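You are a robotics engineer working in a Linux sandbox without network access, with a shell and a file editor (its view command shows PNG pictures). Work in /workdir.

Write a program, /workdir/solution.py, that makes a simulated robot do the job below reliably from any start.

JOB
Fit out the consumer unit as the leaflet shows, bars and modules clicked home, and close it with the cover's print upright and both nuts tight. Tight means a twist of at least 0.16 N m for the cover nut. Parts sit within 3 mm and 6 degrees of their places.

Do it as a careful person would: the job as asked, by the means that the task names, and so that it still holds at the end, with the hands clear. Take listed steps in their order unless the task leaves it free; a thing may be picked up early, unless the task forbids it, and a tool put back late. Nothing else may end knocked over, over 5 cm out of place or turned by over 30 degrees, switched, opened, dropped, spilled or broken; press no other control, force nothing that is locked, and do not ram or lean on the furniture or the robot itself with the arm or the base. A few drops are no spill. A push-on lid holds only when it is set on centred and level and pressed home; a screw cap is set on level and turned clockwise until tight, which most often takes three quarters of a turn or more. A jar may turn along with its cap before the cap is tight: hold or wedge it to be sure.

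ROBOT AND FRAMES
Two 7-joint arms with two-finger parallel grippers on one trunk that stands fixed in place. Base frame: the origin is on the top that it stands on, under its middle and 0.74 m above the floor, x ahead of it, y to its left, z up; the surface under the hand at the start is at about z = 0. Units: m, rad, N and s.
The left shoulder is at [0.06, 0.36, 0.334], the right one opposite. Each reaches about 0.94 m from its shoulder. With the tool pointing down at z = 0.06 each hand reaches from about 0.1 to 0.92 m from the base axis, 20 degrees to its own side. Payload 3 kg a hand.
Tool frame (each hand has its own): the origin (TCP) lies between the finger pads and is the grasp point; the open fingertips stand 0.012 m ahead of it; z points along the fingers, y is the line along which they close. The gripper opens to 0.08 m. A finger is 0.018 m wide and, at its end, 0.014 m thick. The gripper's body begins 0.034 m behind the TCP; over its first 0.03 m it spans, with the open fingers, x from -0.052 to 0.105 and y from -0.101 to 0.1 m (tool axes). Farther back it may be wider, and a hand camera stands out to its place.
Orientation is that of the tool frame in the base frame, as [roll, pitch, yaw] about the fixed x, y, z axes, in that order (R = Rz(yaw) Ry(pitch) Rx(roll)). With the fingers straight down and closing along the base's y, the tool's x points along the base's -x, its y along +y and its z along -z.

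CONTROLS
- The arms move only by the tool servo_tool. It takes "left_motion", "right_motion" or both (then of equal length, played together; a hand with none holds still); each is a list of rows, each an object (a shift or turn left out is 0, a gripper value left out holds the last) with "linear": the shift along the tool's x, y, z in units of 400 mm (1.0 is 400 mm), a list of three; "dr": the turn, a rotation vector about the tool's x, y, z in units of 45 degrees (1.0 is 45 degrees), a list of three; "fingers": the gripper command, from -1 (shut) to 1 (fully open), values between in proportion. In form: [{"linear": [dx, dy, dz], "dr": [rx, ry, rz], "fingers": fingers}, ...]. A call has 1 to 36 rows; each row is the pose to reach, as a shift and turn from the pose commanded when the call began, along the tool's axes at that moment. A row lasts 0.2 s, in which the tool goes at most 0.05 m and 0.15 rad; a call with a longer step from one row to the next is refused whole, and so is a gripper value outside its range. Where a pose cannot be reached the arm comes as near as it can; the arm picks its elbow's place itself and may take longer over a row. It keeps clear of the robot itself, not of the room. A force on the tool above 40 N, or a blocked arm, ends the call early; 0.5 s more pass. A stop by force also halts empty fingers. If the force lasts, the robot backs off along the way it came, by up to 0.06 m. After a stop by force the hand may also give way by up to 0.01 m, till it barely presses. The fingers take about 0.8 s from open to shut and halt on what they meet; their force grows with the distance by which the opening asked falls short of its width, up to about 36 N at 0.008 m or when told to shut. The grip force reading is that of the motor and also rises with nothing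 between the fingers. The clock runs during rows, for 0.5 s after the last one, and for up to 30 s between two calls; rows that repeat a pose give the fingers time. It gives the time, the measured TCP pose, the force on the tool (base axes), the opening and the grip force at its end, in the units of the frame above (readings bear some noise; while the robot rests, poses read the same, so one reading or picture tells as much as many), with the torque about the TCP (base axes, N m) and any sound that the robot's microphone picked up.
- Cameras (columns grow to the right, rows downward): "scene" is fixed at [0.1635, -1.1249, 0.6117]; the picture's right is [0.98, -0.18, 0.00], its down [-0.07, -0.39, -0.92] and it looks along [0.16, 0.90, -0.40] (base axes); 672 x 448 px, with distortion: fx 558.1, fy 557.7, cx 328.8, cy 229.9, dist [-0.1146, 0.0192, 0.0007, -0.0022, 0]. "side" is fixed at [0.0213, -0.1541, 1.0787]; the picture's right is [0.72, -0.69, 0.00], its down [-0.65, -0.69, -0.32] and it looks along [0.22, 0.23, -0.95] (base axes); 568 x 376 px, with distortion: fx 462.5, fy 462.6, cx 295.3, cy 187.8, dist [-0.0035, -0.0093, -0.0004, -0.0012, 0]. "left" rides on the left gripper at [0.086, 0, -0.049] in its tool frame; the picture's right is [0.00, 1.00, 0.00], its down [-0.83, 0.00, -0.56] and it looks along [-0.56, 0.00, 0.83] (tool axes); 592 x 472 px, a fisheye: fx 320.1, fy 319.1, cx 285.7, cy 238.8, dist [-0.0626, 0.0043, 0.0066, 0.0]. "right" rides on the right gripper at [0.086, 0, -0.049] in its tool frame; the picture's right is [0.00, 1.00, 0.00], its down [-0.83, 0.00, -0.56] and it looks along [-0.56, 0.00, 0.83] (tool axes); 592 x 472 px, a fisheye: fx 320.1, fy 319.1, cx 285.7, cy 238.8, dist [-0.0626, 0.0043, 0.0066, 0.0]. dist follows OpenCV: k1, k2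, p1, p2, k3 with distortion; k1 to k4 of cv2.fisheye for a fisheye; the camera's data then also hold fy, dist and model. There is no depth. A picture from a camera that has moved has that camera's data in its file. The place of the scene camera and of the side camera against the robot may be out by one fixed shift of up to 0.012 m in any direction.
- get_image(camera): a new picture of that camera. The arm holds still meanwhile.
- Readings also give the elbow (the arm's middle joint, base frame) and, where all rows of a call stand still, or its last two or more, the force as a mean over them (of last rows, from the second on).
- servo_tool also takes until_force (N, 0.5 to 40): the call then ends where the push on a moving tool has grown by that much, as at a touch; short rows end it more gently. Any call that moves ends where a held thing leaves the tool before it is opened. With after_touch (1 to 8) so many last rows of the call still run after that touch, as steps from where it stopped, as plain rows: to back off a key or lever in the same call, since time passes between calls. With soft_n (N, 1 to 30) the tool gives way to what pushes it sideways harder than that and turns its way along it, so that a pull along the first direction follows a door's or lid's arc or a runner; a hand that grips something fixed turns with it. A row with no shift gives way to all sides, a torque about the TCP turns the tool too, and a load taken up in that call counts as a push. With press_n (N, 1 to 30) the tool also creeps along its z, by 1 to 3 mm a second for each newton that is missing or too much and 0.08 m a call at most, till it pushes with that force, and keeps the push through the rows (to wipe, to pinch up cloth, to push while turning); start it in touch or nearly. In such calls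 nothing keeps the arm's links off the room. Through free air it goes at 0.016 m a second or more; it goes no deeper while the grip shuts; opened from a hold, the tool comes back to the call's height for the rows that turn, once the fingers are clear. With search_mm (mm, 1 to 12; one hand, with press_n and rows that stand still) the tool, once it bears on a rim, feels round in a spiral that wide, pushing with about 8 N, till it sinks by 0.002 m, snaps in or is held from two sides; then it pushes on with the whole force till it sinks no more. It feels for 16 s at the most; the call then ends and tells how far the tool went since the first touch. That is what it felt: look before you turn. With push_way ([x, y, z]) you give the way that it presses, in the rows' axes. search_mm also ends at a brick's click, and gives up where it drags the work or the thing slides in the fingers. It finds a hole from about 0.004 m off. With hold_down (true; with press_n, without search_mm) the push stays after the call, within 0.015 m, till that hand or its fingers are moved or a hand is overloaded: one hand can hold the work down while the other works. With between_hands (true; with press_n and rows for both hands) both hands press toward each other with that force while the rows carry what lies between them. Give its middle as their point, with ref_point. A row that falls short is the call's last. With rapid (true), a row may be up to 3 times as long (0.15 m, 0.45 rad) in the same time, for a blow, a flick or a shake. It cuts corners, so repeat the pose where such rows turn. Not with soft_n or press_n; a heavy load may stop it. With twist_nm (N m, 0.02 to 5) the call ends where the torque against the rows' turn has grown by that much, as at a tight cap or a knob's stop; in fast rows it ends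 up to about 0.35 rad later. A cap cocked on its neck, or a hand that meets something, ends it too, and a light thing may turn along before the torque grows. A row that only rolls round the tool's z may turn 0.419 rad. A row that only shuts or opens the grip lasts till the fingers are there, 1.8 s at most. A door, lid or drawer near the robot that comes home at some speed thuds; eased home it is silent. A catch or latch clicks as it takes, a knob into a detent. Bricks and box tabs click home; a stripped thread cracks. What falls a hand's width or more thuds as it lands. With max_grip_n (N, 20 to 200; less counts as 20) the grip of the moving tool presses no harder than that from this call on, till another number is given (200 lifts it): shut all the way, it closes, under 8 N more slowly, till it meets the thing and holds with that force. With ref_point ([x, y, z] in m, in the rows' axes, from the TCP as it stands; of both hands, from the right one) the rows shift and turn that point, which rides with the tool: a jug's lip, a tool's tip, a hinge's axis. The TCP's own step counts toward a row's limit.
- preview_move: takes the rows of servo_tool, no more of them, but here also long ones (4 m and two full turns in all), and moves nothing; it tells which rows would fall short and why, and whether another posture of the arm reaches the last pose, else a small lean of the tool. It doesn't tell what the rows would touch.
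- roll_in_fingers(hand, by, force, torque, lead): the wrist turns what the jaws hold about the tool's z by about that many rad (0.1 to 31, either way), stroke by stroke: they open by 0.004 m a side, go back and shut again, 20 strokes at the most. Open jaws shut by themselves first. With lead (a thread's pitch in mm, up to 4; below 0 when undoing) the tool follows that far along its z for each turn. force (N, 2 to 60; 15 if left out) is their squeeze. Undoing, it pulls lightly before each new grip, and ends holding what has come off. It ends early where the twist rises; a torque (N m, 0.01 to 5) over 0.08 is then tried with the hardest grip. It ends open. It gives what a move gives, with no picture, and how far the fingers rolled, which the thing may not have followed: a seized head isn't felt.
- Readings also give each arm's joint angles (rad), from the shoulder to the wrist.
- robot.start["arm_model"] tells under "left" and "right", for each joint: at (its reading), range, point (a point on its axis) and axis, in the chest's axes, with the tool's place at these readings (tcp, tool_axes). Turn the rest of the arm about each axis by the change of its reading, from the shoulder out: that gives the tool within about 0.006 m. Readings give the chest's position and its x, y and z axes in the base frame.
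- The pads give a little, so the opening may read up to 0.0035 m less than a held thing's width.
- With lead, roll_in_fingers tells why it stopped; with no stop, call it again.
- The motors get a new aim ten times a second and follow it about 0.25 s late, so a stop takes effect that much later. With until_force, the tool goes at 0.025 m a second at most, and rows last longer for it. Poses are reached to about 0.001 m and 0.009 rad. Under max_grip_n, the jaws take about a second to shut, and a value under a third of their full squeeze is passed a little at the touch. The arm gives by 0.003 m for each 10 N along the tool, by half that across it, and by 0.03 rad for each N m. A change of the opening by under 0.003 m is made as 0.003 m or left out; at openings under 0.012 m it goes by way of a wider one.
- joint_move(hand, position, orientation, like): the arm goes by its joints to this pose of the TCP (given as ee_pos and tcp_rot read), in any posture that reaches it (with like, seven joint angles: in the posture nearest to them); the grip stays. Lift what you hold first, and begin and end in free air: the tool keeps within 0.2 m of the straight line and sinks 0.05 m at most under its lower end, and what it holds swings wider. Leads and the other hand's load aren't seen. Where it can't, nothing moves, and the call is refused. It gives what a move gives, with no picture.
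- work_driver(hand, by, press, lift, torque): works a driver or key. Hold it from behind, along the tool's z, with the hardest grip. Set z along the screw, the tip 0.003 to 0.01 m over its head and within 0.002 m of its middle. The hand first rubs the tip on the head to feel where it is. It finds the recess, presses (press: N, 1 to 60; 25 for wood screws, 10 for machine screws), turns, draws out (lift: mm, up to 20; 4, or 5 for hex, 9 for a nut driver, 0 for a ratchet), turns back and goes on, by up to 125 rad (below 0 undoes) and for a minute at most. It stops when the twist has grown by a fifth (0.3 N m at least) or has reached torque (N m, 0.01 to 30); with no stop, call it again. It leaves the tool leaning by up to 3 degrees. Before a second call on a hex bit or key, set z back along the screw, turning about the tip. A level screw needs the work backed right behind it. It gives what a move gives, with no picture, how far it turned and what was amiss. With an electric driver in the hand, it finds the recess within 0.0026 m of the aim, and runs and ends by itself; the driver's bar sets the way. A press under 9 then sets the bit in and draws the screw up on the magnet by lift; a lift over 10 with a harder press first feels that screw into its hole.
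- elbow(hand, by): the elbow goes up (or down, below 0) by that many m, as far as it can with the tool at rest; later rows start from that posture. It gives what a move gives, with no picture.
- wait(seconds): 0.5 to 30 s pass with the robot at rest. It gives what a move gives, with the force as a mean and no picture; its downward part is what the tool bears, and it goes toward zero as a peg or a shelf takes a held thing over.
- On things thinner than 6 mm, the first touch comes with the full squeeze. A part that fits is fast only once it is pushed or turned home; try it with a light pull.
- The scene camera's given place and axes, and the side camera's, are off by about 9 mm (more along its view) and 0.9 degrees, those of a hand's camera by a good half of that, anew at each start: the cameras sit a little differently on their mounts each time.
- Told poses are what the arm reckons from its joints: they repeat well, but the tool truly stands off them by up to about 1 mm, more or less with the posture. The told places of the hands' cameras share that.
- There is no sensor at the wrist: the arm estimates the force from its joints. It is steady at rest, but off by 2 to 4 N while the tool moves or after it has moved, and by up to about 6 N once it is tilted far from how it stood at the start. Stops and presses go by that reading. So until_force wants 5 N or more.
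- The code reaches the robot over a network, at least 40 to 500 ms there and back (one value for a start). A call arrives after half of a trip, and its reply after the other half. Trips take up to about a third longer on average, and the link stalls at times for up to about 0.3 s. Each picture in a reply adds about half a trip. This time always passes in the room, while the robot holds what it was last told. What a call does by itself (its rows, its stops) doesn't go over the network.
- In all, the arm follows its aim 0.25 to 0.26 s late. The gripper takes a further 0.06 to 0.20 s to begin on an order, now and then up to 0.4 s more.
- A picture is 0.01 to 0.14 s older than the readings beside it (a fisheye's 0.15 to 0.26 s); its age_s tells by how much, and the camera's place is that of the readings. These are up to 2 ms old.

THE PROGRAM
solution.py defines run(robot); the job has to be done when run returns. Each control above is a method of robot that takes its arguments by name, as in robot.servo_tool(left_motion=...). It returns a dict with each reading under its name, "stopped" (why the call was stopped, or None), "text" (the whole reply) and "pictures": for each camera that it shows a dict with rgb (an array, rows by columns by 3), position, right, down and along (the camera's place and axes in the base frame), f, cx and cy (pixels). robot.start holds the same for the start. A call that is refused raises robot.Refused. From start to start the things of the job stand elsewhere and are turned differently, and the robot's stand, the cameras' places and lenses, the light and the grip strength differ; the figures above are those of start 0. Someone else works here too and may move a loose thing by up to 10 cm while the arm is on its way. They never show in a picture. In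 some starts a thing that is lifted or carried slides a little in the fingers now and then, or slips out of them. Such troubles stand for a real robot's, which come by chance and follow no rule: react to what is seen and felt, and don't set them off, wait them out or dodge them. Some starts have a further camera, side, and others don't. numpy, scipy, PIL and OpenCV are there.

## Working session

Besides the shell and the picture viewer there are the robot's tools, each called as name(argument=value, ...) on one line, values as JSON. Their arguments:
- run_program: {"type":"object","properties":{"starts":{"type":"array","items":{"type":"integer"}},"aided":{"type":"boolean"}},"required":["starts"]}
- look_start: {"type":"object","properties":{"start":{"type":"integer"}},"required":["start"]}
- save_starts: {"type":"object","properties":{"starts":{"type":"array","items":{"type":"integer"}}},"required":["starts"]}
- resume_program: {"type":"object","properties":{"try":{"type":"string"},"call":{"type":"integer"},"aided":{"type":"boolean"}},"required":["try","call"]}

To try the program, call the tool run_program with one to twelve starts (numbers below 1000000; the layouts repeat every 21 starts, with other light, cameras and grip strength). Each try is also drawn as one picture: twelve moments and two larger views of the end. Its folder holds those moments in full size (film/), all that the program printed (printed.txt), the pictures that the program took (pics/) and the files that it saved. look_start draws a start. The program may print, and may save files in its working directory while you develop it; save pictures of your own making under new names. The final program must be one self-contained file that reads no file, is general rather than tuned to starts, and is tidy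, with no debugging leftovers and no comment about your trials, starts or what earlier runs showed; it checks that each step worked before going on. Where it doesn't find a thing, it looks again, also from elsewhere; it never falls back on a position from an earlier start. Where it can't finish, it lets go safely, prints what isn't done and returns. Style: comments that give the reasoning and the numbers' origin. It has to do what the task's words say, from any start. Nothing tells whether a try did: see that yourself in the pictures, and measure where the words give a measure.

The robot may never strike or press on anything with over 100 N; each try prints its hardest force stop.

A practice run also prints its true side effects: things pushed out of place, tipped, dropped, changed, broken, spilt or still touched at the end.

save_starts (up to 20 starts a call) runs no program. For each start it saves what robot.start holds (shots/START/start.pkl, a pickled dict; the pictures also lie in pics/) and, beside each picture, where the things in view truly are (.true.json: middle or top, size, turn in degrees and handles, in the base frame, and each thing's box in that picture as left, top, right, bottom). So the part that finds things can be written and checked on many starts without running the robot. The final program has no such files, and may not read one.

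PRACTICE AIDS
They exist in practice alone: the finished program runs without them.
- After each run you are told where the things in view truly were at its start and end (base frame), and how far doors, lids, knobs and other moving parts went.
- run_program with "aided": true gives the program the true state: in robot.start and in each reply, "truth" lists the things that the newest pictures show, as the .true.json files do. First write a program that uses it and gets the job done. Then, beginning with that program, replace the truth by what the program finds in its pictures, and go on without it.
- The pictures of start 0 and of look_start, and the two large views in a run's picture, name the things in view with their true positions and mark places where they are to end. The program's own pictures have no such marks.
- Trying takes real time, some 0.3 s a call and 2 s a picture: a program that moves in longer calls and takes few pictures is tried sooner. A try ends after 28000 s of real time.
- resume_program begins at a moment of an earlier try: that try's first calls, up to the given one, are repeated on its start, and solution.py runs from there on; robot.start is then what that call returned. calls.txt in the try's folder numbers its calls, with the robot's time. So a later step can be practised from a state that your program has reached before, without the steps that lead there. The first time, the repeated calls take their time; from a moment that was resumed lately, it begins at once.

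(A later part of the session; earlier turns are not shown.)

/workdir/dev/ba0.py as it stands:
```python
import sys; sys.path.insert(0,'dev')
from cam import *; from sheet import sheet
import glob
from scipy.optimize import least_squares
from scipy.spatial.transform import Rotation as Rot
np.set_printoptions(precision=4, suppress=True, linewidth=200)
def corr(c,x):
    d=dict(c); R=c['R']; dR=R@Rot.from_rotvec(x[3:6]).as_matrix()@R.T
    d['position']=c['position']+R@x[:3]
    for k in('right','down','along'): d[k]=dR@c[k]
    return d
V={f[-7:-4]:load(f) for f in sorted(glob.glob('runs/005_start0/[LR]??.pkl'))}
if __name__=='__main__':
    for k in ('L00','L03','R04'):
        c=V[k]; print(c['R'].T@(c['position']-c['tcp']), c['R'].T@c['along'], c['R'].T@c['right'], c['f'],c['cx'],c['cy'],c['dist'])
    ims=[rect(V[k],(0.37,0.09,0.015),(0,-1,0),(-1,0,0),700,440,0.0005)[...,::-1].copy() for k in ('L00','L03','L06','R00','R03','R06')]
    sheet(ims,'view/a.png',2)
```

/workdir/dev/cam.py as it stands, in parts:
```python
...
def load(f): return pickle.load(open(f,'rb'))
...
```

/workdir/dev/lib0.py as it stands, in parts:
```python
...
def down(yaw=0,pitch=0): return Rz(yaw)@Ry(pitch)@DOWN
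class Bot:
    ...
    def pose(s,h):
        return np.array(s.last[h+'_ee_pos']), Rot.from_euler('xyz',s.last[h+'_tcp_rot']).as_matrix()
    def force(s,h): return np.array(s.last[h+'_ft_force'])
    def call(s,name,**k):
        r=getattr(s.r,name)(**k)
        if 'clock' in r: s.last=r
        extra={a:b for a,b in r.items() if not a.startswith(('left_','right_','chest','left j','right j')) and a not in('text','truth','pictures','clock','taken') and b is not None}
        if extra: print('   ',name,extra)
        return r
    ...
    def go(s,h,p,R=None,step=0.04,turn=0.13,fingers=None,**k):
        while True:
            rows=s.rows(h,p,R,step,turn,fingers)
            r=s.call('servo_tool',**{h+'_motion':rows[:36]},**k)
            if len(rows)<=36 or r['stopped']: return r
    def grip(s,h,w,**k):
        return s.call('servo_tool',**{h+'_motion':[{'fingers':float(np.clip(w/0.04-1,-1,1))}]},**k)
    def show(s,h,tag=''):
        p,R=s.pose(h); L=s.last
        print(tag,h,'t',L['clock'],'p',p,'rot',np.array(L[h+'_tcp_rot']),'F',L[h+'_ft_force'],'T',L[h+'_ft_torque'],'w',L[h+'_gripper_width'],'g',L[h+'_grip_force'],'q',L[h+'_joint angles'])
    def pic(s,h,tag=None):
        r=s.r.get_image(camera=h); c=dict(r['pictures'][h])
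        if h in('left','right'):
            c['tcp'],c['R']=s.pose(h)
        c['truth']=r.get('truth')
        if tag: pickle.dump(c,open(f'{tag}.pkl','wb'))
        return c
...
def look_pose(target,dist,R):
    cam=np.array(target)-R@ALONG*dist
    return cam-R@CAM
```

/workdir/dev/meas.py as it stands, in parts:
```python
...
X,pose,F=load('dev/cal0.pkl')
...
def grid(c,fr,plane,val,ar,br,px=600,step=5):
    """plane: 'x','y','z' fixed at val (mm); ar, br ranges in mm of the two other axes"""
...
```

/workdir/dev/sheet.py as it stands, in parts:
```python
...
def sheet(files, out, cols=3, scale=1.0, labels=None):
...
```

View /workdir/view/a.png

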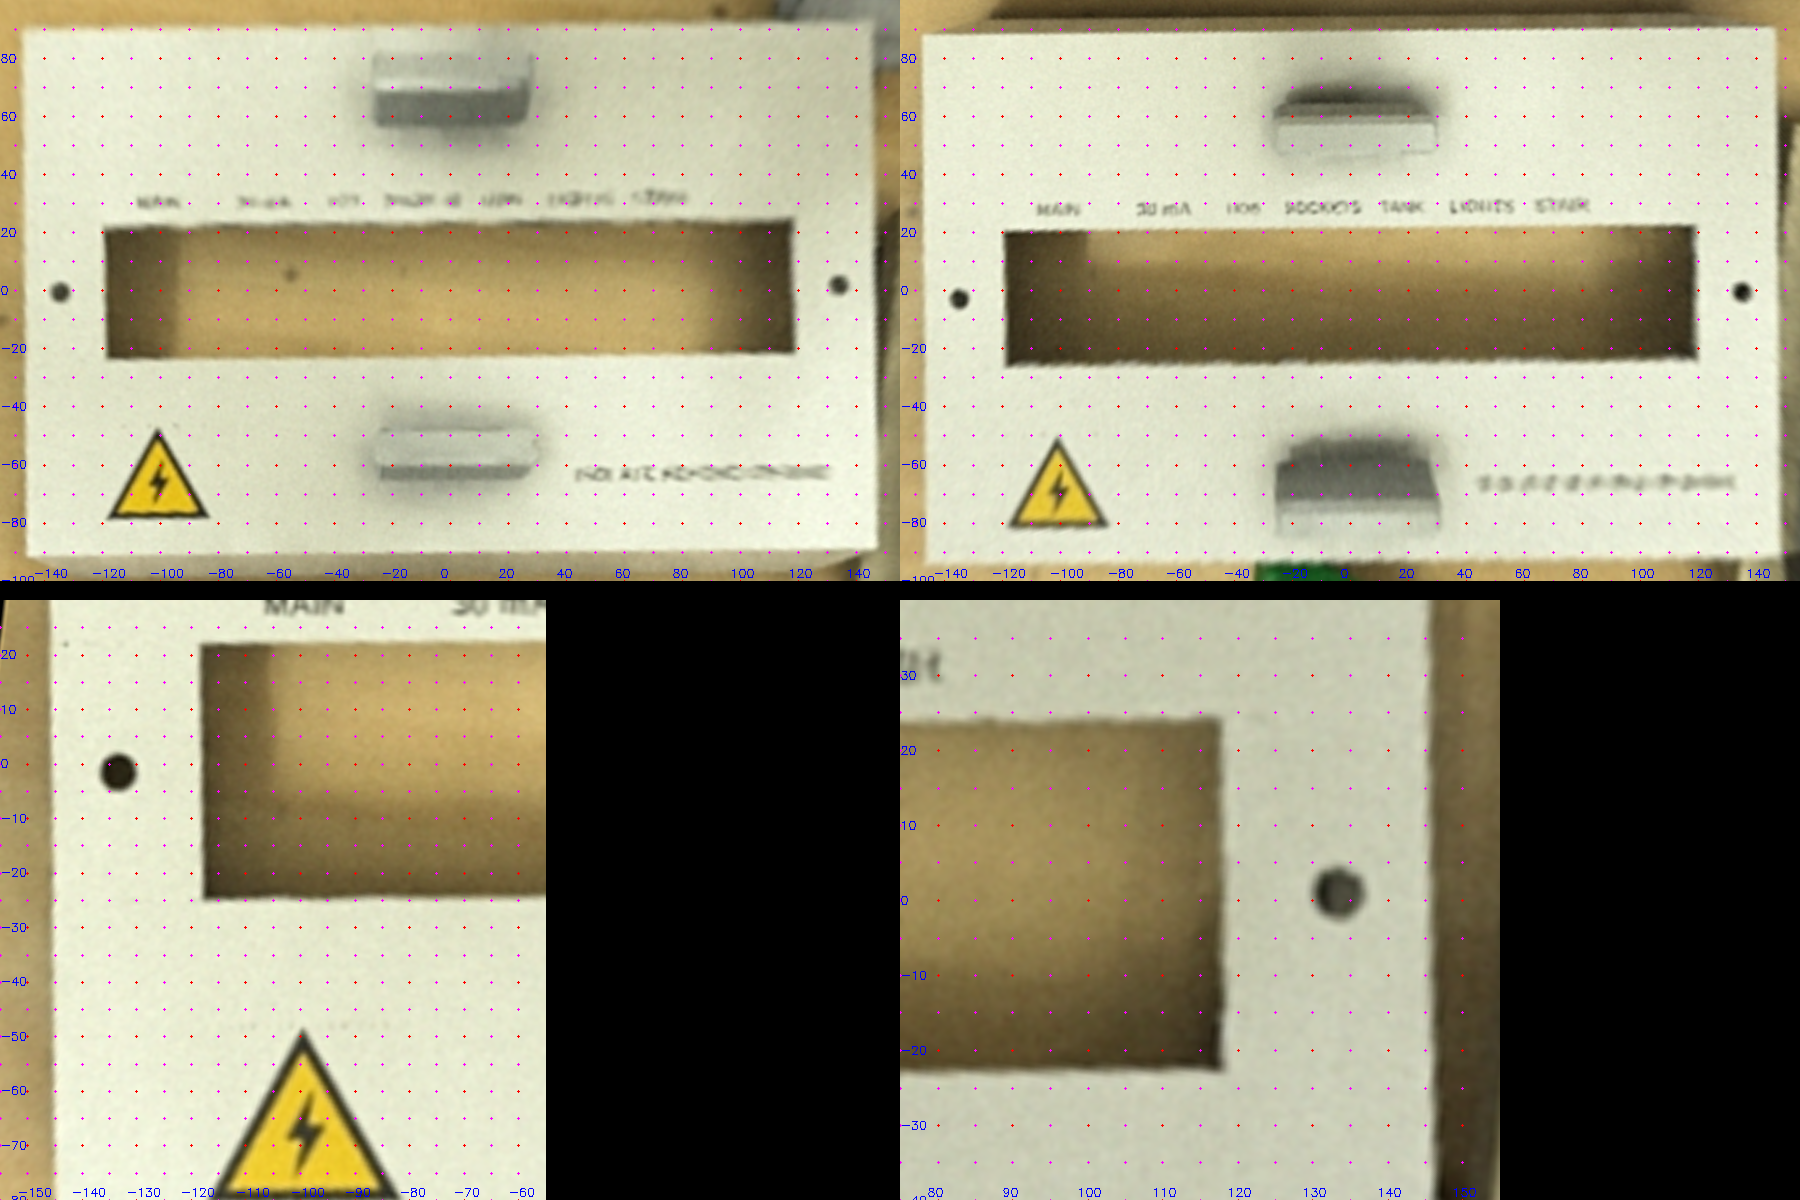

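View /workdir/view/b.png

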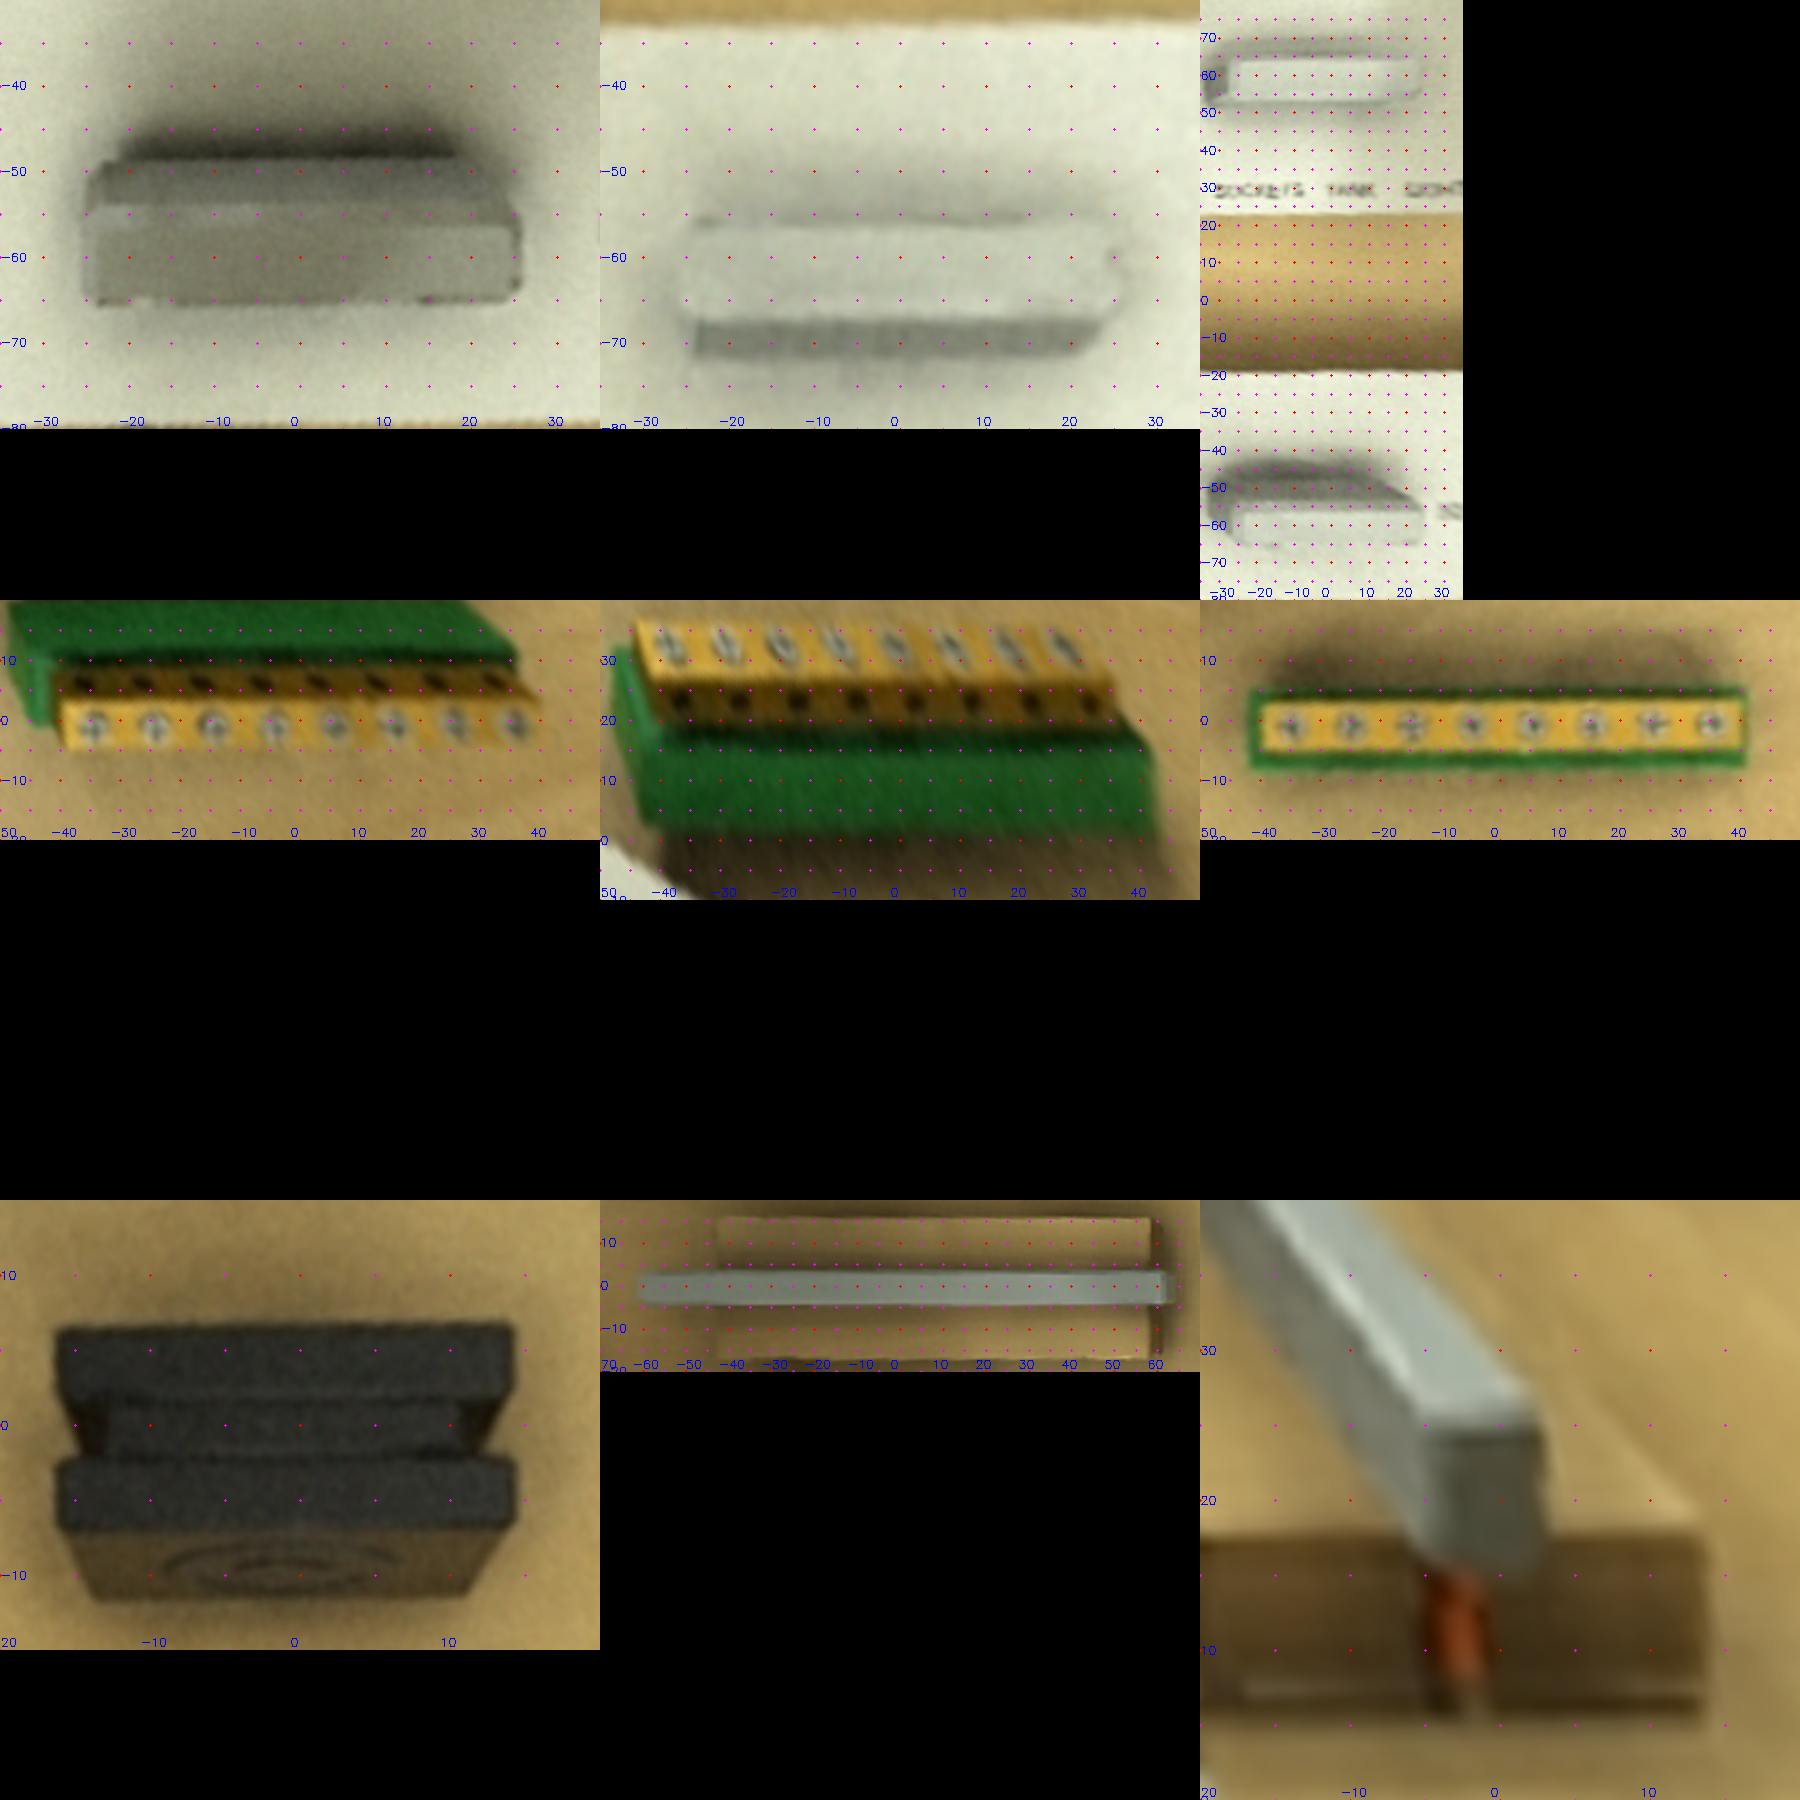

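```bash
cd /workdir; cat > dev/lib1.py <<'E'
class Kin:
    def __init__(s,start,h):
        m=start['arm_model'][h]; o=np.array(start['chest position'])
        s.at=np.array(m['at']); s.lim=np.array(m['range']); s.pt=np.array(m['point'])+o; s.ax=np.array(m['axis']); s.ax/=np.linalg.norm(s.ax,axis=1)[:,None]
        s.tcp=np.array(m['tcp'])+o; s.R=np.array(m['tool_axes']).T; s.sg=1 if h=='right' else -1
    def fk(s,q):
        R=np.eye(3); t=np.zeros(3); P=[]; A=[]
        for i in range(7):
            p=R@s.pt[i]+t; a=R@s.ax[i]; P.append(p); A.append(a)
            D=cv2.Rodrigues(a*(q[i]-s.at[i]))[0]; R=D@R; t=D@(t-p)+p
        return R@s.tcp+t,R@s.R,np.array(P),np.array(A)
    def ik(s,p,R,q3=0.0,seed=None):
        d=np.array(p[:2])-s.pt[0,:2]; a=s.sg*np.arctan2(d[1],d[0]); yaw=s.sg*np.arctan2(-R[1,0],-R[0,0])
        q7=(a-yaw+0.785+np.pi)%(2*np.pi)-np.pi-0.785
        q=np.array([a-q3,0.3,q3,2.3,0,0.6,q7]) if seed is None else np.array(seed,float)
        fr=[0,1,3,4,5,6]; q[2]=q3
        for _ in range(60):
            x,Q,P,A=s.fk(q); e=np.r_[p-x,0.3*cv2.Rodrigues(R@Q.T)[0].ravel()]
            if np.abs(e).max()<1e-4: return q
            J=np.r_[np.cross(A,x-P).T,0.3*A.T][:,fr]
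            dq=np.linalg.solve(J.T@J+1e-5*np.eye(6),J.T@e); q[fr]+=dq*min(1,0.4/np.abs(dq).max())
            q=np.clip(q,s.lim[:,0]+0.02,s.lim[:,1]-0.02)
        return None
def jm(b,h,p,R,q3=0.0):
    q=Kin(b.r.start if 'arm_model' in b.r.start else START,h).ik(np.array(p,float),R,q3)
    print('   ik',q)
    k={} if q is None else {'like':[float(v) for v in q]}
    return b.call('joint_move',hand=h,position=[float(v) for v in p],orientation=[float(v) for v in Rot.from_matrix(R).as_euler('xyz')],**k)
E
cat > dev/e3.py <<'E'
def run(robot):
    b=Bot(robot); D=np.radians
    jm(b,'left',[0.35,0.25,0.3],down(D(-90))); b.show('left')
    jm(b,'right',[0.36,-0.1,0.25],down(D(90))); b.show('right')
    b.grip('right',0.03); b.show('right')
    R=down(D(-90),D(-56)); jm(b,'left',look_pose([0.36,-0.1,0.26],0.19,R),R); b.show('left'); b.call('wait',seconds=0.5); b.pic('left','f0'); pickle.dump(b.pose('right'),open('f0p.pkl','wb'))
    b.go('right',[0.36,-0.1,0.25],down(D(0))); b.call('wait',seconds=0.5); b.show('right'); b.pic('left','f1'); pickle.dump(b.pose('right'),open('f1p.pkl','wb'))
    b.go('right',[0.36,-0.1,0.25],down(D(90))); b.grip('right',0.0); b.call('wait',seconds=0.5); b.show('right'); b.pic('left','f2'); pickle.dump(b.pose('right'),open('f2p.pkl','wb')); b.pic('right','f3')
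    jm(b,'left',[0.3,0.6,0.35],down(D(0))); b.show('left')
    h='right'
    R=down(D(88)); jm(b,h,[0.376,-0.231,0.12],R); b.show(h); b.grip(h,0.056); b.show(h)
    b.go(h,[0.376,-0.231,0.10],R); b.show(h);b.pic(h,'p0')
    b.go(h,[0.376,-0.231,0.060],R,step=0.02); b.show(h); b.pic(h,'p1')
    b.grip(h,0); b.show(h,'gripped'); b.pic(h,'p2')
    b.go(h,[0.376,-0.231,0.17],R); b.show(h); b.pic(h,'p3')
    R=down(D(90)); jm(b,h,[0.360,0.1995-0.002,0.17],R); b.show(h); b.pic(h,'p4')
    b.go(h,[0.360,0.1995-0.002,0.095],R,step=0.02); b.show(h); b.pic(h,'p5')
    b.go(h,[0.360,0.1995-0.0005,0.095],R,step=0.02); b.show(h)
    for z in np.arange(0.092,0.074,-0.002):
        r=b.go(h,[0.360,0.1995-0.0005,z],R); b.show(h,f'z {z:.3f}')
        if b.force(h)[2]>28: break
    b.pic(h,'p6')
    b.grip(h,0.056); b.show(h); b.go(h,[0.36,0.19,0.15]); b.pic(h,'p7')
E
cat dev/lib0.py dev/lib1.py dev/e3.py > solution.py
```

```text
(no output)
```

run_program(starts=[0], aided=true)

```text
start 0: the program crashed; ended at 24 s after 15 calls; force stops 1, the hardest at 46 N; side effects: none; picture: runs/006_start0/film.png
truly, at the start (base frame, m): cable inlet middle [0.166, 0.137, 0.012], turned -92.0 degrees; cable inlet middle [0.208, 0.014, 0.012], turned -101.0 degrees; comb busbar middle [0.485, -0.17, 0.015], turned -90.0 degrees; consumer unit cover middle [0.396, 0.43, 0.028], turned -83.0 degrees; neutral bar middle [0.164, 0.264, 0.011], turned -122.0 degrees; earth bar middle [0.252, 0.406, 0.011], turned -110.0 degrees; red main switch middle [0.376, -0.231, 0.037], turned -92.0 degrees; yellow trip switch middle [0.394, -0.103, 0.037], turned -107.0 degrees; purple marked breaker middle [0.251, -0.254, 0.037], turned -94.0 degrees; blue marked breaker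 middle [0.224, -0.096, 0.037], turned -100.0 degrees; blue marked breaker middle [0.137, -0.246, 0.037], turned -113.0 degrees; black marked breaker middle [0.259, -0.199, 0.037], turned -97.0 degrees; green marked breaker middle [0.25, -0.321, 0.037], turned -65.0 degrees; green marked breaker middle [0.282, -0.149, 0.037], turned -80.0 degrees; stair timer module middle [0.393, -0.168, 0.035], turned -98.0 degrees; blank module middle [0.402, -0.306, 0.033], turned -99.0 degrees
truly, at the end (base frame, m): cable inlet middle [0.166, 0.137, 0.012], turned -92.0 degrees; cable inlet middle [0.208, 0.014, 0.012], turned -101.0 degrees; comb busbar middle [0.485, -0.17, 0.015], turned -90.0 degrees; consumer unit cover middle [0.396, 0.43, 0.028], turned -83.0 degrees; neutral bar middle [0.164, 0.264, 0.011], turned -122.0 degrees; earth bar middle [0.252, 0.406, 0.011], turned -110.0 degrees; red main switch middle [0.376, -0.231, 0.037], turned -92.0 degrees; yellow trip switch middle [0.394, -0.103, 0.037], turned -107.0 degrees; purple marked breaker middle [0.251, -0.254, 0.037], turned -94.0 degrees; blue marked breaker middle [0.224, -0.096, 0.037], turned -100.0 degrees; blue marked breaker middle [0.137, -0.246, 0.037], turned -113.0 degrees; black marked breaker middle [0.259, -0.199, 0.037], turned -97.0 degrees; green marked breaker middle [0.25, -0.321, 0.037], turned -65.0 degrees; green marked breaker middle [0.282, -0.149, 0.037], turned -80.0 degrees; stair timer module middle [0.393, -0.168, 0.035], turned -98.0 degrees; blank module middle [0.402, -0.306, 0.033], turned -99.0 degrees
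0, -1.5, 1.8] T [0.19, -0.08, 0.16] w 0.08 g 0.1 q [0.7, -0.34, 0.016, 2.663, 0.002, 0.819, -0.859]
 right t 6.8 p [ 0.3596 -0.0997  0.2498] rot [ 3.14   0.    -1.569] F [0.1, -1.3, 1.8] T [0.13, -0.04, 0.12] w 0.0295 g 0.1 q [0.702, -0.339, 0.012, 2.663, 0.009, 0.82, -0.864]
   ik [ 0.757  -0.3431  0.      2.673   1.5477  0.6469 -2.0765]
 left t 9.9 p [0.3594 0.0012 0.3034] rot [3.138 0.978 1.566] F [2.5, 0.1, -1.4] T [-0.31, 0.05, -0.09] w 0.08 g 0.1 q [0.731, -0.342, 0.026, 2.672, 1.553, 0.656, -2.08]
 right t 16.6 p [ 0.361  -0.1002  0.2504] rot [-3.141 -0.002  3.138] F [-0.6, -1.7, 0.6] T [0.22, -0.16, 0.02] w 0.0295 g 0.2 q [0.454, -0.349, 0.265, 2.66, 0.122, 0.826, 0.623]
    servo_tool {'stopped': 'stopped in row 7 (left hand): the force on the tool passed its limit at 46 N (the readings are from after the stop) (hand on the other arm); the commanded pose is now the measured one', 'stops so far': '1, the hardest at 46 N', 'stopped in row 7 (left hand)': 'the force on the tool passed its limit at 46 N (the readings are from after the stop) (hand on the other arm); the commanded pose is now the measured one'}
    servo_tool {'stops so far': '1, the hardest at 46 N'}
    wait {'stops so far': '1, the hardest at 46 N'}
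 right t 22.0 p [ 0.371  -0.098   0.2519] rot [-3.142 -0.035 -2.585] F [-1.7, -2.2, 1.2] T [0.25, -0.21, 0.14] w 0.0 g 27.7 q [0.525, -0.3, 0.175, 2.608, 0.075, 0.867, 0.086]
   ik [-0.7855 -0.6789  0.      2.653  -0.0001  1.1675 -0.7857]
Traceback (most recent call last):
  File "solution.py", line 89, in run
    jm(b,'left',[0.3,0.6,0.35],down(D(0))); b.show('left')
    ~~^^^^^^^^^^^^^^^^^^^^^^^^^^^^^^^^^^^^
  File "solution.py", line 80, in jm
    return b.call('joint_move',hand=h,position=[float(v) for v in p],orientation=[float(v) for v in Rot.from_matrix(R).as_euler('xyz')],**k)
           ~~~~~~^^^^^^^^^^^^^^^^^^^^^^^^^^^^^^^^^^^^^^^^^^^^^^^^^^^^^^^^^^^^^^^^^^^^^^^^^^^^^^^^^^^^^^^^^^^^^^^^^^^^^^^^^^^^^^^^^^^^^^^^^^^
  File "solution.py", line 16, in call
    r=getattr(s.r,name)(**k)
Refused: it found no way there; nothing moved
```

```bash
cd /workdir; cat runs/006_start0/printed.txt | cut -c1-260
```

```text
   ik [ 0.3627 -0.7437  0.      2.8248 -0.0001  1.0604 -1.2082]
 left t 3.2 p [0.3495 0.2494 0.2999] rot [ 3.136 -0.003  1.568] F [1.8, -0.6, -0.7] T [0.02, 0.21, -0.03] w 0.08 g 0.0 q [0.374, -0.747, -0.007, 2.827, -0.01, 1.058, -1.201]
   ik [ 0.7142 -0.3404  0.      2.6643  0.      0.8177 -0.8566]
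 right t 5.4 p [ 0.3595 -0.0996  0.25  ] rot [-3.14  -0.004 -1.567] F [0.0, -1.5, 1.8] T [0.19, -0.08, 0.16] w 0.08 g 0.1 q [0.7, -0.34, 0.016, 2.663, 0.002, 0.819, -0.859]
 right t 6.8 p [ 0.3596 -0.0997  0.2498] rot [ 3.14   0.    -1.569] F [0.1, -1.3, 1.8] T [0.13, -0.04, 0.12] w 0.0295 g 0.1 q [0.702, -0.339, 0.012, 2.663, 0.009, 0.82, -0.864]
   ik [ 0.757  -0.3431  0.      2.673   1.5477  0.6469 -2.0765]
 left t 9.9 p [0.3594 0.0012 0.3034] rot [3.138 0.978 1.566] F [2.5, 0.1, -1.4] T [-0.31, 0.05, -0.09] w 0.08 g 0.1 q [0.731, -0.342, 0.026, 2.672, 1.553, 0.656, -2.08]
 right t 16.6 p [ 0.361  -0.1002  0.2504] rot [-3.141 -0.002  3.138] F [-0.6, -1.7, 0.6] T [0.22, -0.16, 0.02] w 0.0295 g 0.2 q [0.454, -0.349, 0.265, 2.66, 0.122, 0.826, 0.623]
    servo_tool {'stopped': 'stopped in row 7 (left hand): the force on the tool passed its limit at 46 N (the readings are from after the stop) (hand on the other arm); the commanded pose is now the measured one', 'stops so far': '1, the hardest at 46 N', 'sto
    servo_tool {'stops so far': '1, the hardest at 46 N'}
    wait {'stops so far': '1, the hardest at 46 N'}
 right t 22.0 p [ 0.371  -0.098   0.2519] rot [-3.142 -0.035 -2.585] F [-1.7, -2.2, 1.2] T [0.25, -0.21, 0.14] w 0.0 g 27.7 q [0.525, -0.3, 0.175, 2.608, 0.075, 0.867, 0.086]
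   ik [-0.7855 -0.6789  0.      2.653  -0.0001  1.1675 -0.7857]
Traceback (most recent call last):
  File "solution.py", line 89, in run
    jm(b,'left',[0.3,0.6,0.35],down(D(0))); b.show('left')
    ~~^^^^^^^^^^^^^^^^^^^^^^^^^^^^^^^^^^^^
  File "solution.py", line 80, in jm
    return b.call('joint_move',hand=h,position=[float(v) for v in p],orientation=[float(v) for v in Rot.from_matrix(R).as_euler('xyz')],**k)
           ~~~~~~^^^^^^^^^^^^^^^^^^^^^^^^^^^^^^^^^^^^^^^^^^^^^^^^^^^^^^^^^^^^^^^^^^^^^^^^^^^^^^^^^^^^^^^^^^^^^^^^^^^^^^^^^^^^^^^^^^^^^^^^^^^
  File "solution.py", line 16, in call
    r=getattr(s.r,name)(**k)
Refused: it found no way there; nothing moved
```

```bash
cd /workdir; python3 - <<'E'
import sys; sys.path.insert(0,'dev')
from meas import *
ims=[]
for k,pl,val in (('f0','x',-9),('f1','y',15)):
    c=corr(load(f'runs/006_start0/{k}.pkl'),X['L']); p,R=load(f'runs/006_start0/{k}p.pkl')
    R=R@np.diag([1,-1,-1]) ; 
    if k=='f1': val=-val
    ims.append(grid(c,(p,R),pl,val,(-70,70),(-30,90),900))
    ims.append(cv2.resize(c['rgb'][::-1,::-1,::-1],None,fx=1.5,fy=1.5))
sheet(ims,'view/a.png',2)
E
python3 - <<'E'
s=open('/workdir/dev/e3.py').read().split('\n')
s=[l for l in s if not any(k in l for k in ("'f0'","'f1'","'f2'","0.03)","[0.35,0.25,0.3]","[0.36,-0.1,0.25]"))]
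open('/workdir/dev/e3.py','w').write('\n'.join(s))
E
cat dev/lib0.py dev/lib1.py dev/e3.py > solution.py
```

```text
(no output)
```

View /workdir/view/a.png

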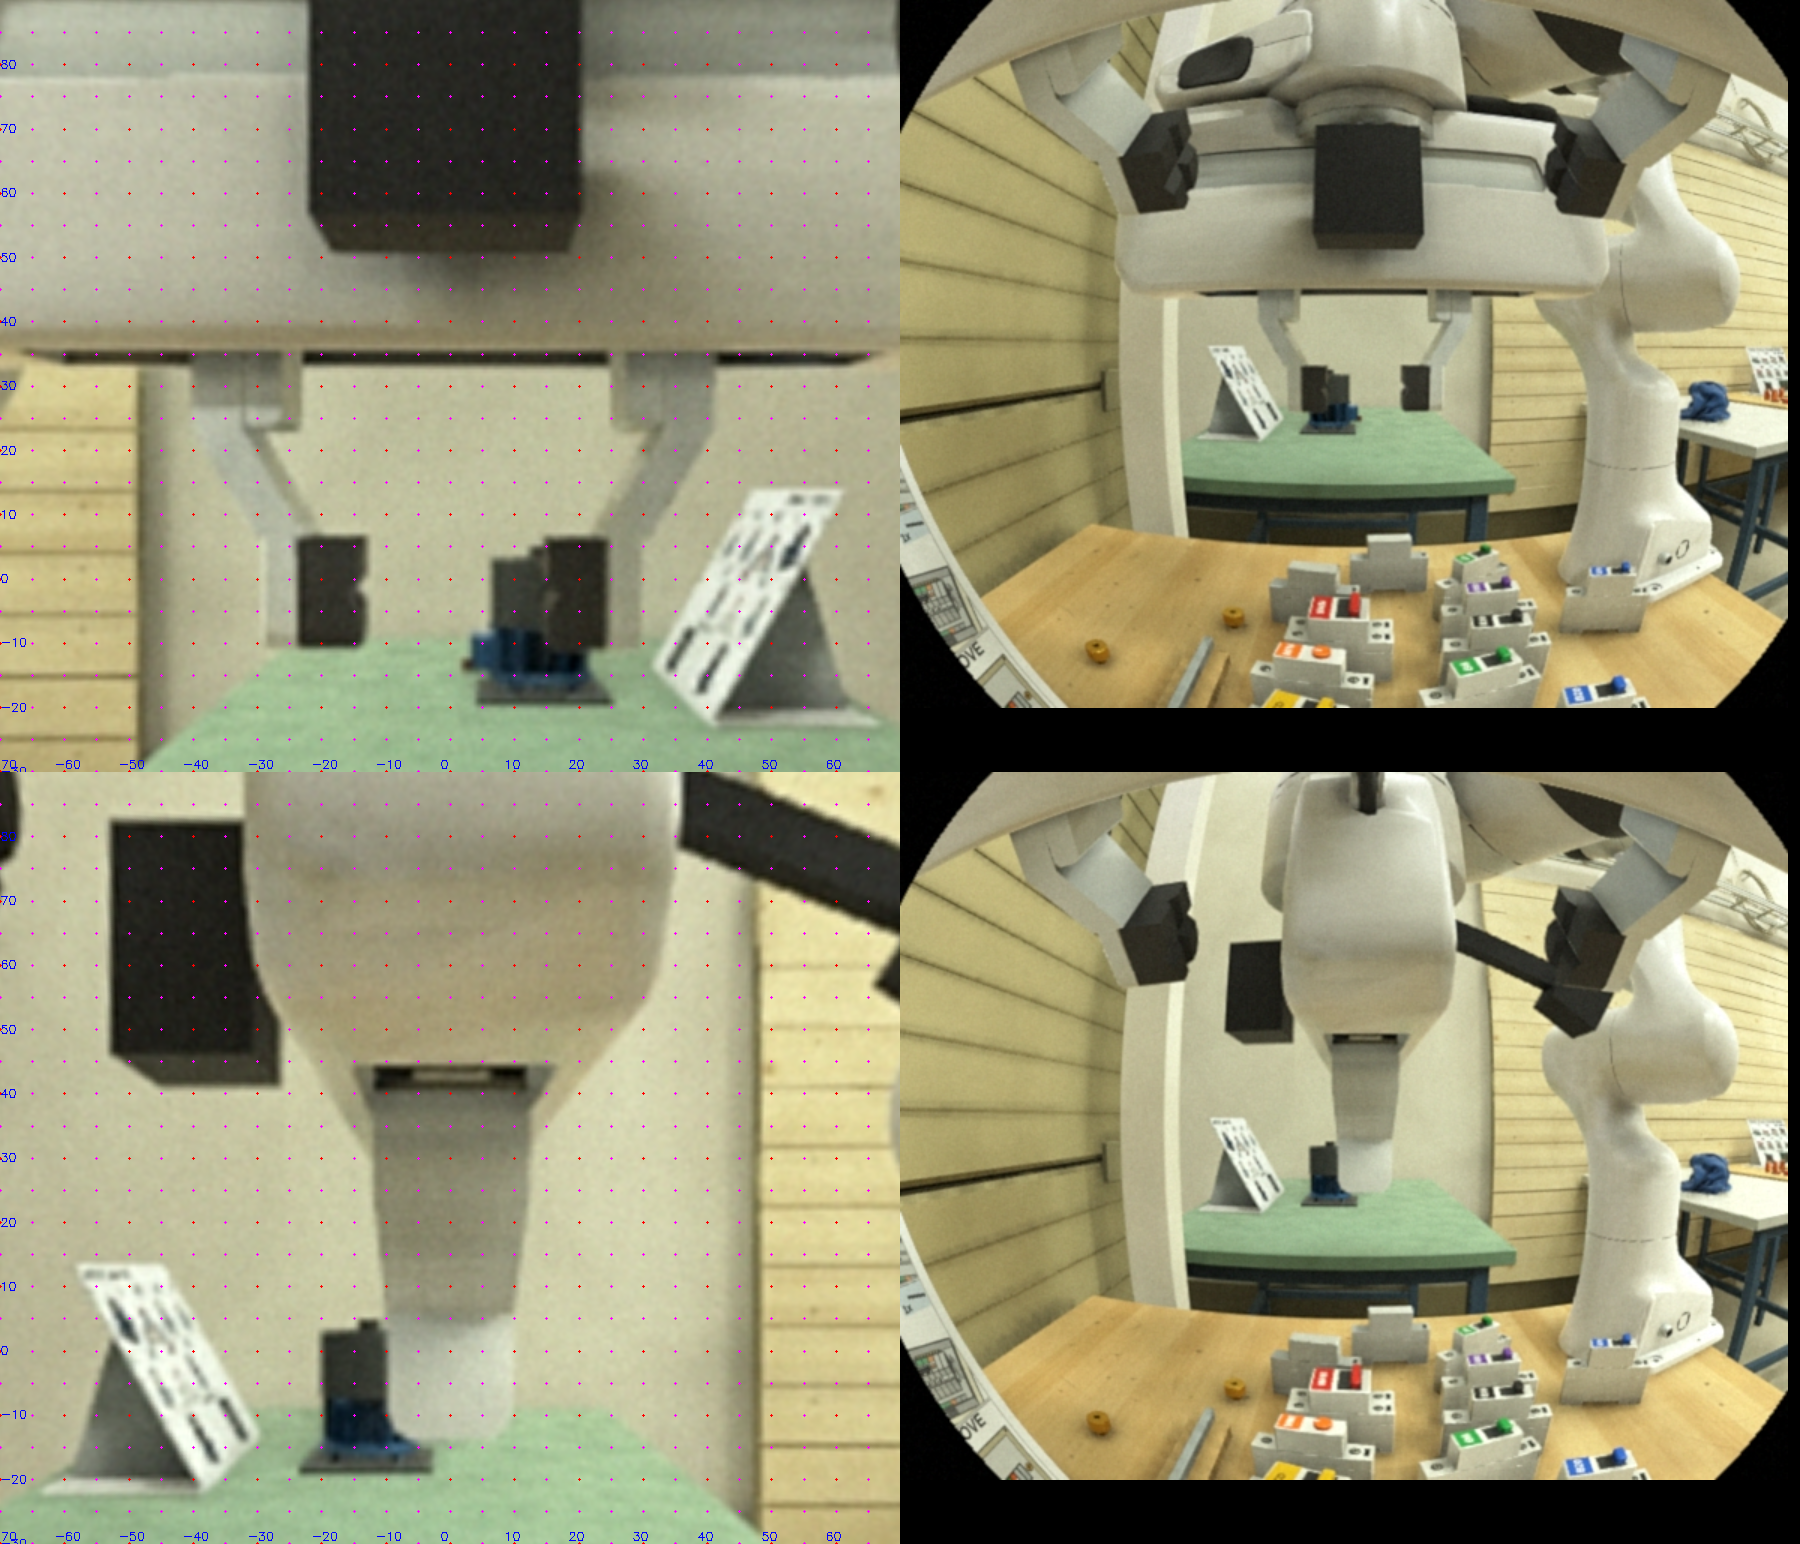

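run_program(starts=[0], aided=true)

```text
start 0: the program ran to its end; ended at 34 s after 29 calls; force stops 1, the hardest at 41 N; side effects: none; picture: runs/007_start0/film.png
truly, at the start (base frame, m): cable inlet middle [0.166, 0.137, 0.012], turned -92.0 degrees; cable inlet middle [0.208, 0.014, 0.012], turned -101.0 degrees; comb busbar middle [0.485, -0.17, 0.015], turned -90.0 degrees; consumer unit cover middle [0.396, 0.43, 0.028], turned -83.0 degrees; neutral bar middle [0.164, 0.264, 0.011], turned -122.0 degrees; earth bar middle [0.252, 0.406, 0.011], turned -110.0 degrees; red main switch middle [0.376, -0.231, 0.037], turned -92.0 degrees; yellow trip switch middle [0.394, -0.103, 0.037], turned -107.0 degrees; purple marked breaker middle [0.251, -0.254, 0.037], turned -94.0 degrees; blue marked breaker middle [0.224, -0.096, 0.037], turned -100.0 degrees; blue marked breaker middle [0.137, -0.246, 0.037], turned -113.0 degrees; black marked breaker middle [0.259, -0.199, 0.037], turned -97.0 degrees; green marked breaker middle [0.25, -0.321, 0.037], turned -65.0 degrees; green marked breaker middle [0.282, -0.149, 0.037], turned -80.0 degrees; stair timer module middle [0.393, -0.168, 0.035], turned -98.0 degrees; blank module middle [0.402, -0.306, 0.033], turned -99.0 degrees
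truly, at the end (base frame, m): cable inlet middle [0.166, 0.137, 0.012], turned -92.0 degrees; cable inlet middle [0.208, 0.014, 0.012], turned -101.0 degrees; comb busbar middle [0.485, -0.17, 0.015], turned -90.0 degrees; consumer unit cover middle [0.396, 0.43, 0.028], turned -83.0 degrees; neutral bar middle [0.164, 0.264, 0.011], turned -122.0 degrees; earth bar middle [0.252, 0.406, 0.011], turned -110.0 degrees; red main switch middle [0.36, 0.199, 0.059], turned -90.0 degrees; yellow trip switch middle [0.394, -0.103, 0.037], turned -107.0 degrees; purple marked breaker middle [0.251, -0.254, 0.037], turned -94.0 degrees; blue marked breaker middle [0.224, -0.096, 0.037], turned -100.0 degrees; blue marked breaker middle [0.137, -0.246, 0.037], turned -113.0 degrees; black marked breaker middle [0.259, -0.199, 0.037], turned -97.0 degrees; green marked breaker middle [0.25, -0.321, 0.037], turned -65.0 degrees; green marked breaker middle [0.282, -0.149, 0.037], turned -80.0 degrees; stair timer module middle [0.393, -0.168, 0.035], turned -98.0 degrees; blank module middle [0.402, -0.306, 0.033], turned -99.0 degrees
-3.141  0.003 -1.574] F [-0.8, -1.3, 0.0] T [0.26, -0.19, 0.08] w 0.045 g 35.8 q [1.04, 0.581, 0.038, 1.894, -0.033, 0.665, -0.469]
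z 0.092 right t 21.5 p [0.3601 0.1985 0.0914] rot [ 3.141 -0.005 -1.567] F [-0.3, -4.2, 1.4] T [0.11, -0.25, 0.11] w 0.045 g 36.2 q [1.044, 0.593, 0.037, 1.883, -0.038, 0.67, -0.469]
z 0.090 right t 22.5 p [0.3604 0.1987 0.0899] rot [-3.142 -0.003 -1.574] F [-1.5, -5.6, 1.0] T [-0.07, -0.11, 0.24] w 0.045 g 36.2 q [1.044, 0.597, 0.037, 1.883, -0.037, 0.667, -0.464]
z 0.088 right t 23.6 p [0.3599 0.1985 0.0886] rot [-3.142 -0.003 -1.574] F [-1.0, -7.1, 2.4] T [-0.08, -0.05, 0.19] w 0.045 g 36.0 q [1.044, 0.599, 0.037, 1.883, -0.037, 0.663, -0.464]
z 0.086 right t 24.6 p [0.3599 0.1985 0.0861] rot [-3.14  -0.003 -1.572] F [-1.0, -8.0, 2.4] T [0.03, -0.07, -0.01] w 0.045 g 35.9 q [1.044, 0.602, 0.037, 1.883, -0.04, 0.658, -0.464]
z 0.084 right t 25.8 p [0.3607 0.1986 0.0839] rot [ 3.138  0.003 -1.571] F [-1.4, -10.6, 3.0] T [-0.02, -0.03, 0.07] w 0.045 g 36.2 q [1.037, 0.607, 0.042, 1.885, -0.033, 0.648, -0.475]
z 0.082 right t 26.8 p [0.3604 0.1988 0.083 ] rot [ 3.141  0.002 -1.571] F [-1.0, -11.3, 5.0] T [0.02, -0.02, 0.03] w 0.045 g 35.9 q [1.038, 0.609, 0.04, 1.885, -0.037, 0.648, -0.469]
z 0.080 right t 27.8 p [0.3603 0.1989 0.083 ] rot [-3.14   0.    -1.573] F [-2.2, -14.1, 10.8] T [-0.01, 0.03, 0.06] w 0.045 g 35.9 q [1.042, 0.609, 0.038, 1.883, -0.038, 0.649, -0.466]
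z 0.078 right t 28.8 p [0.3603 0.1992 0.0828] rot [-3.138  0.002 -1.572] F [-2.4, -17.6, 20.0] T [-0.05, 0.02, 0.07] w 0.045 g 36.1 q [1.042, 0.609, 0.038, 1.885, -0.04, 0.646, -0.464]
    servo_tool {'stopped': 'stopped in row 1 (right hand): the force on the tool passed its limit at 41 N (the readings are from after the stop); the commanded pose is now the measured one', 'heard': 'snap', 'stops so far': '1, the hardest at 41 N', 'stopped in row 1 (right hand)': 'the force on the tool passed its limit at 41 N (the readings are from after the stop); the commanded pose is now the measured one'}
z 0.076 right t 30.2 p [0.3604 0.1986 0.081 ] rot [ 3.14   0.012 -1.572] F [-2.2, -4.1, 2.0] T [0.17, -0.1, 0.31] w 0.045 g 35.9 q [1.031, 0.611, 0.045, 1.89, -0.035, 0.632, -0.471]
    servo_tool {'stops so far': '1, the hardest at 41 N'}
 right t 31.9 p [0.3604 0.1987 0.0811] rot [-3.141  0.012 -1.572] F [-1.5, -1.9, 2.3] T [0.13, -0.11, 0.32] w 0.0561 g 0.0 q [1.031, 0.611, 0.045, 1.89, -0.035, 0.632, -0.471]
    servo_tool {'stops so far': '1, the hardest at 41 N'}
```

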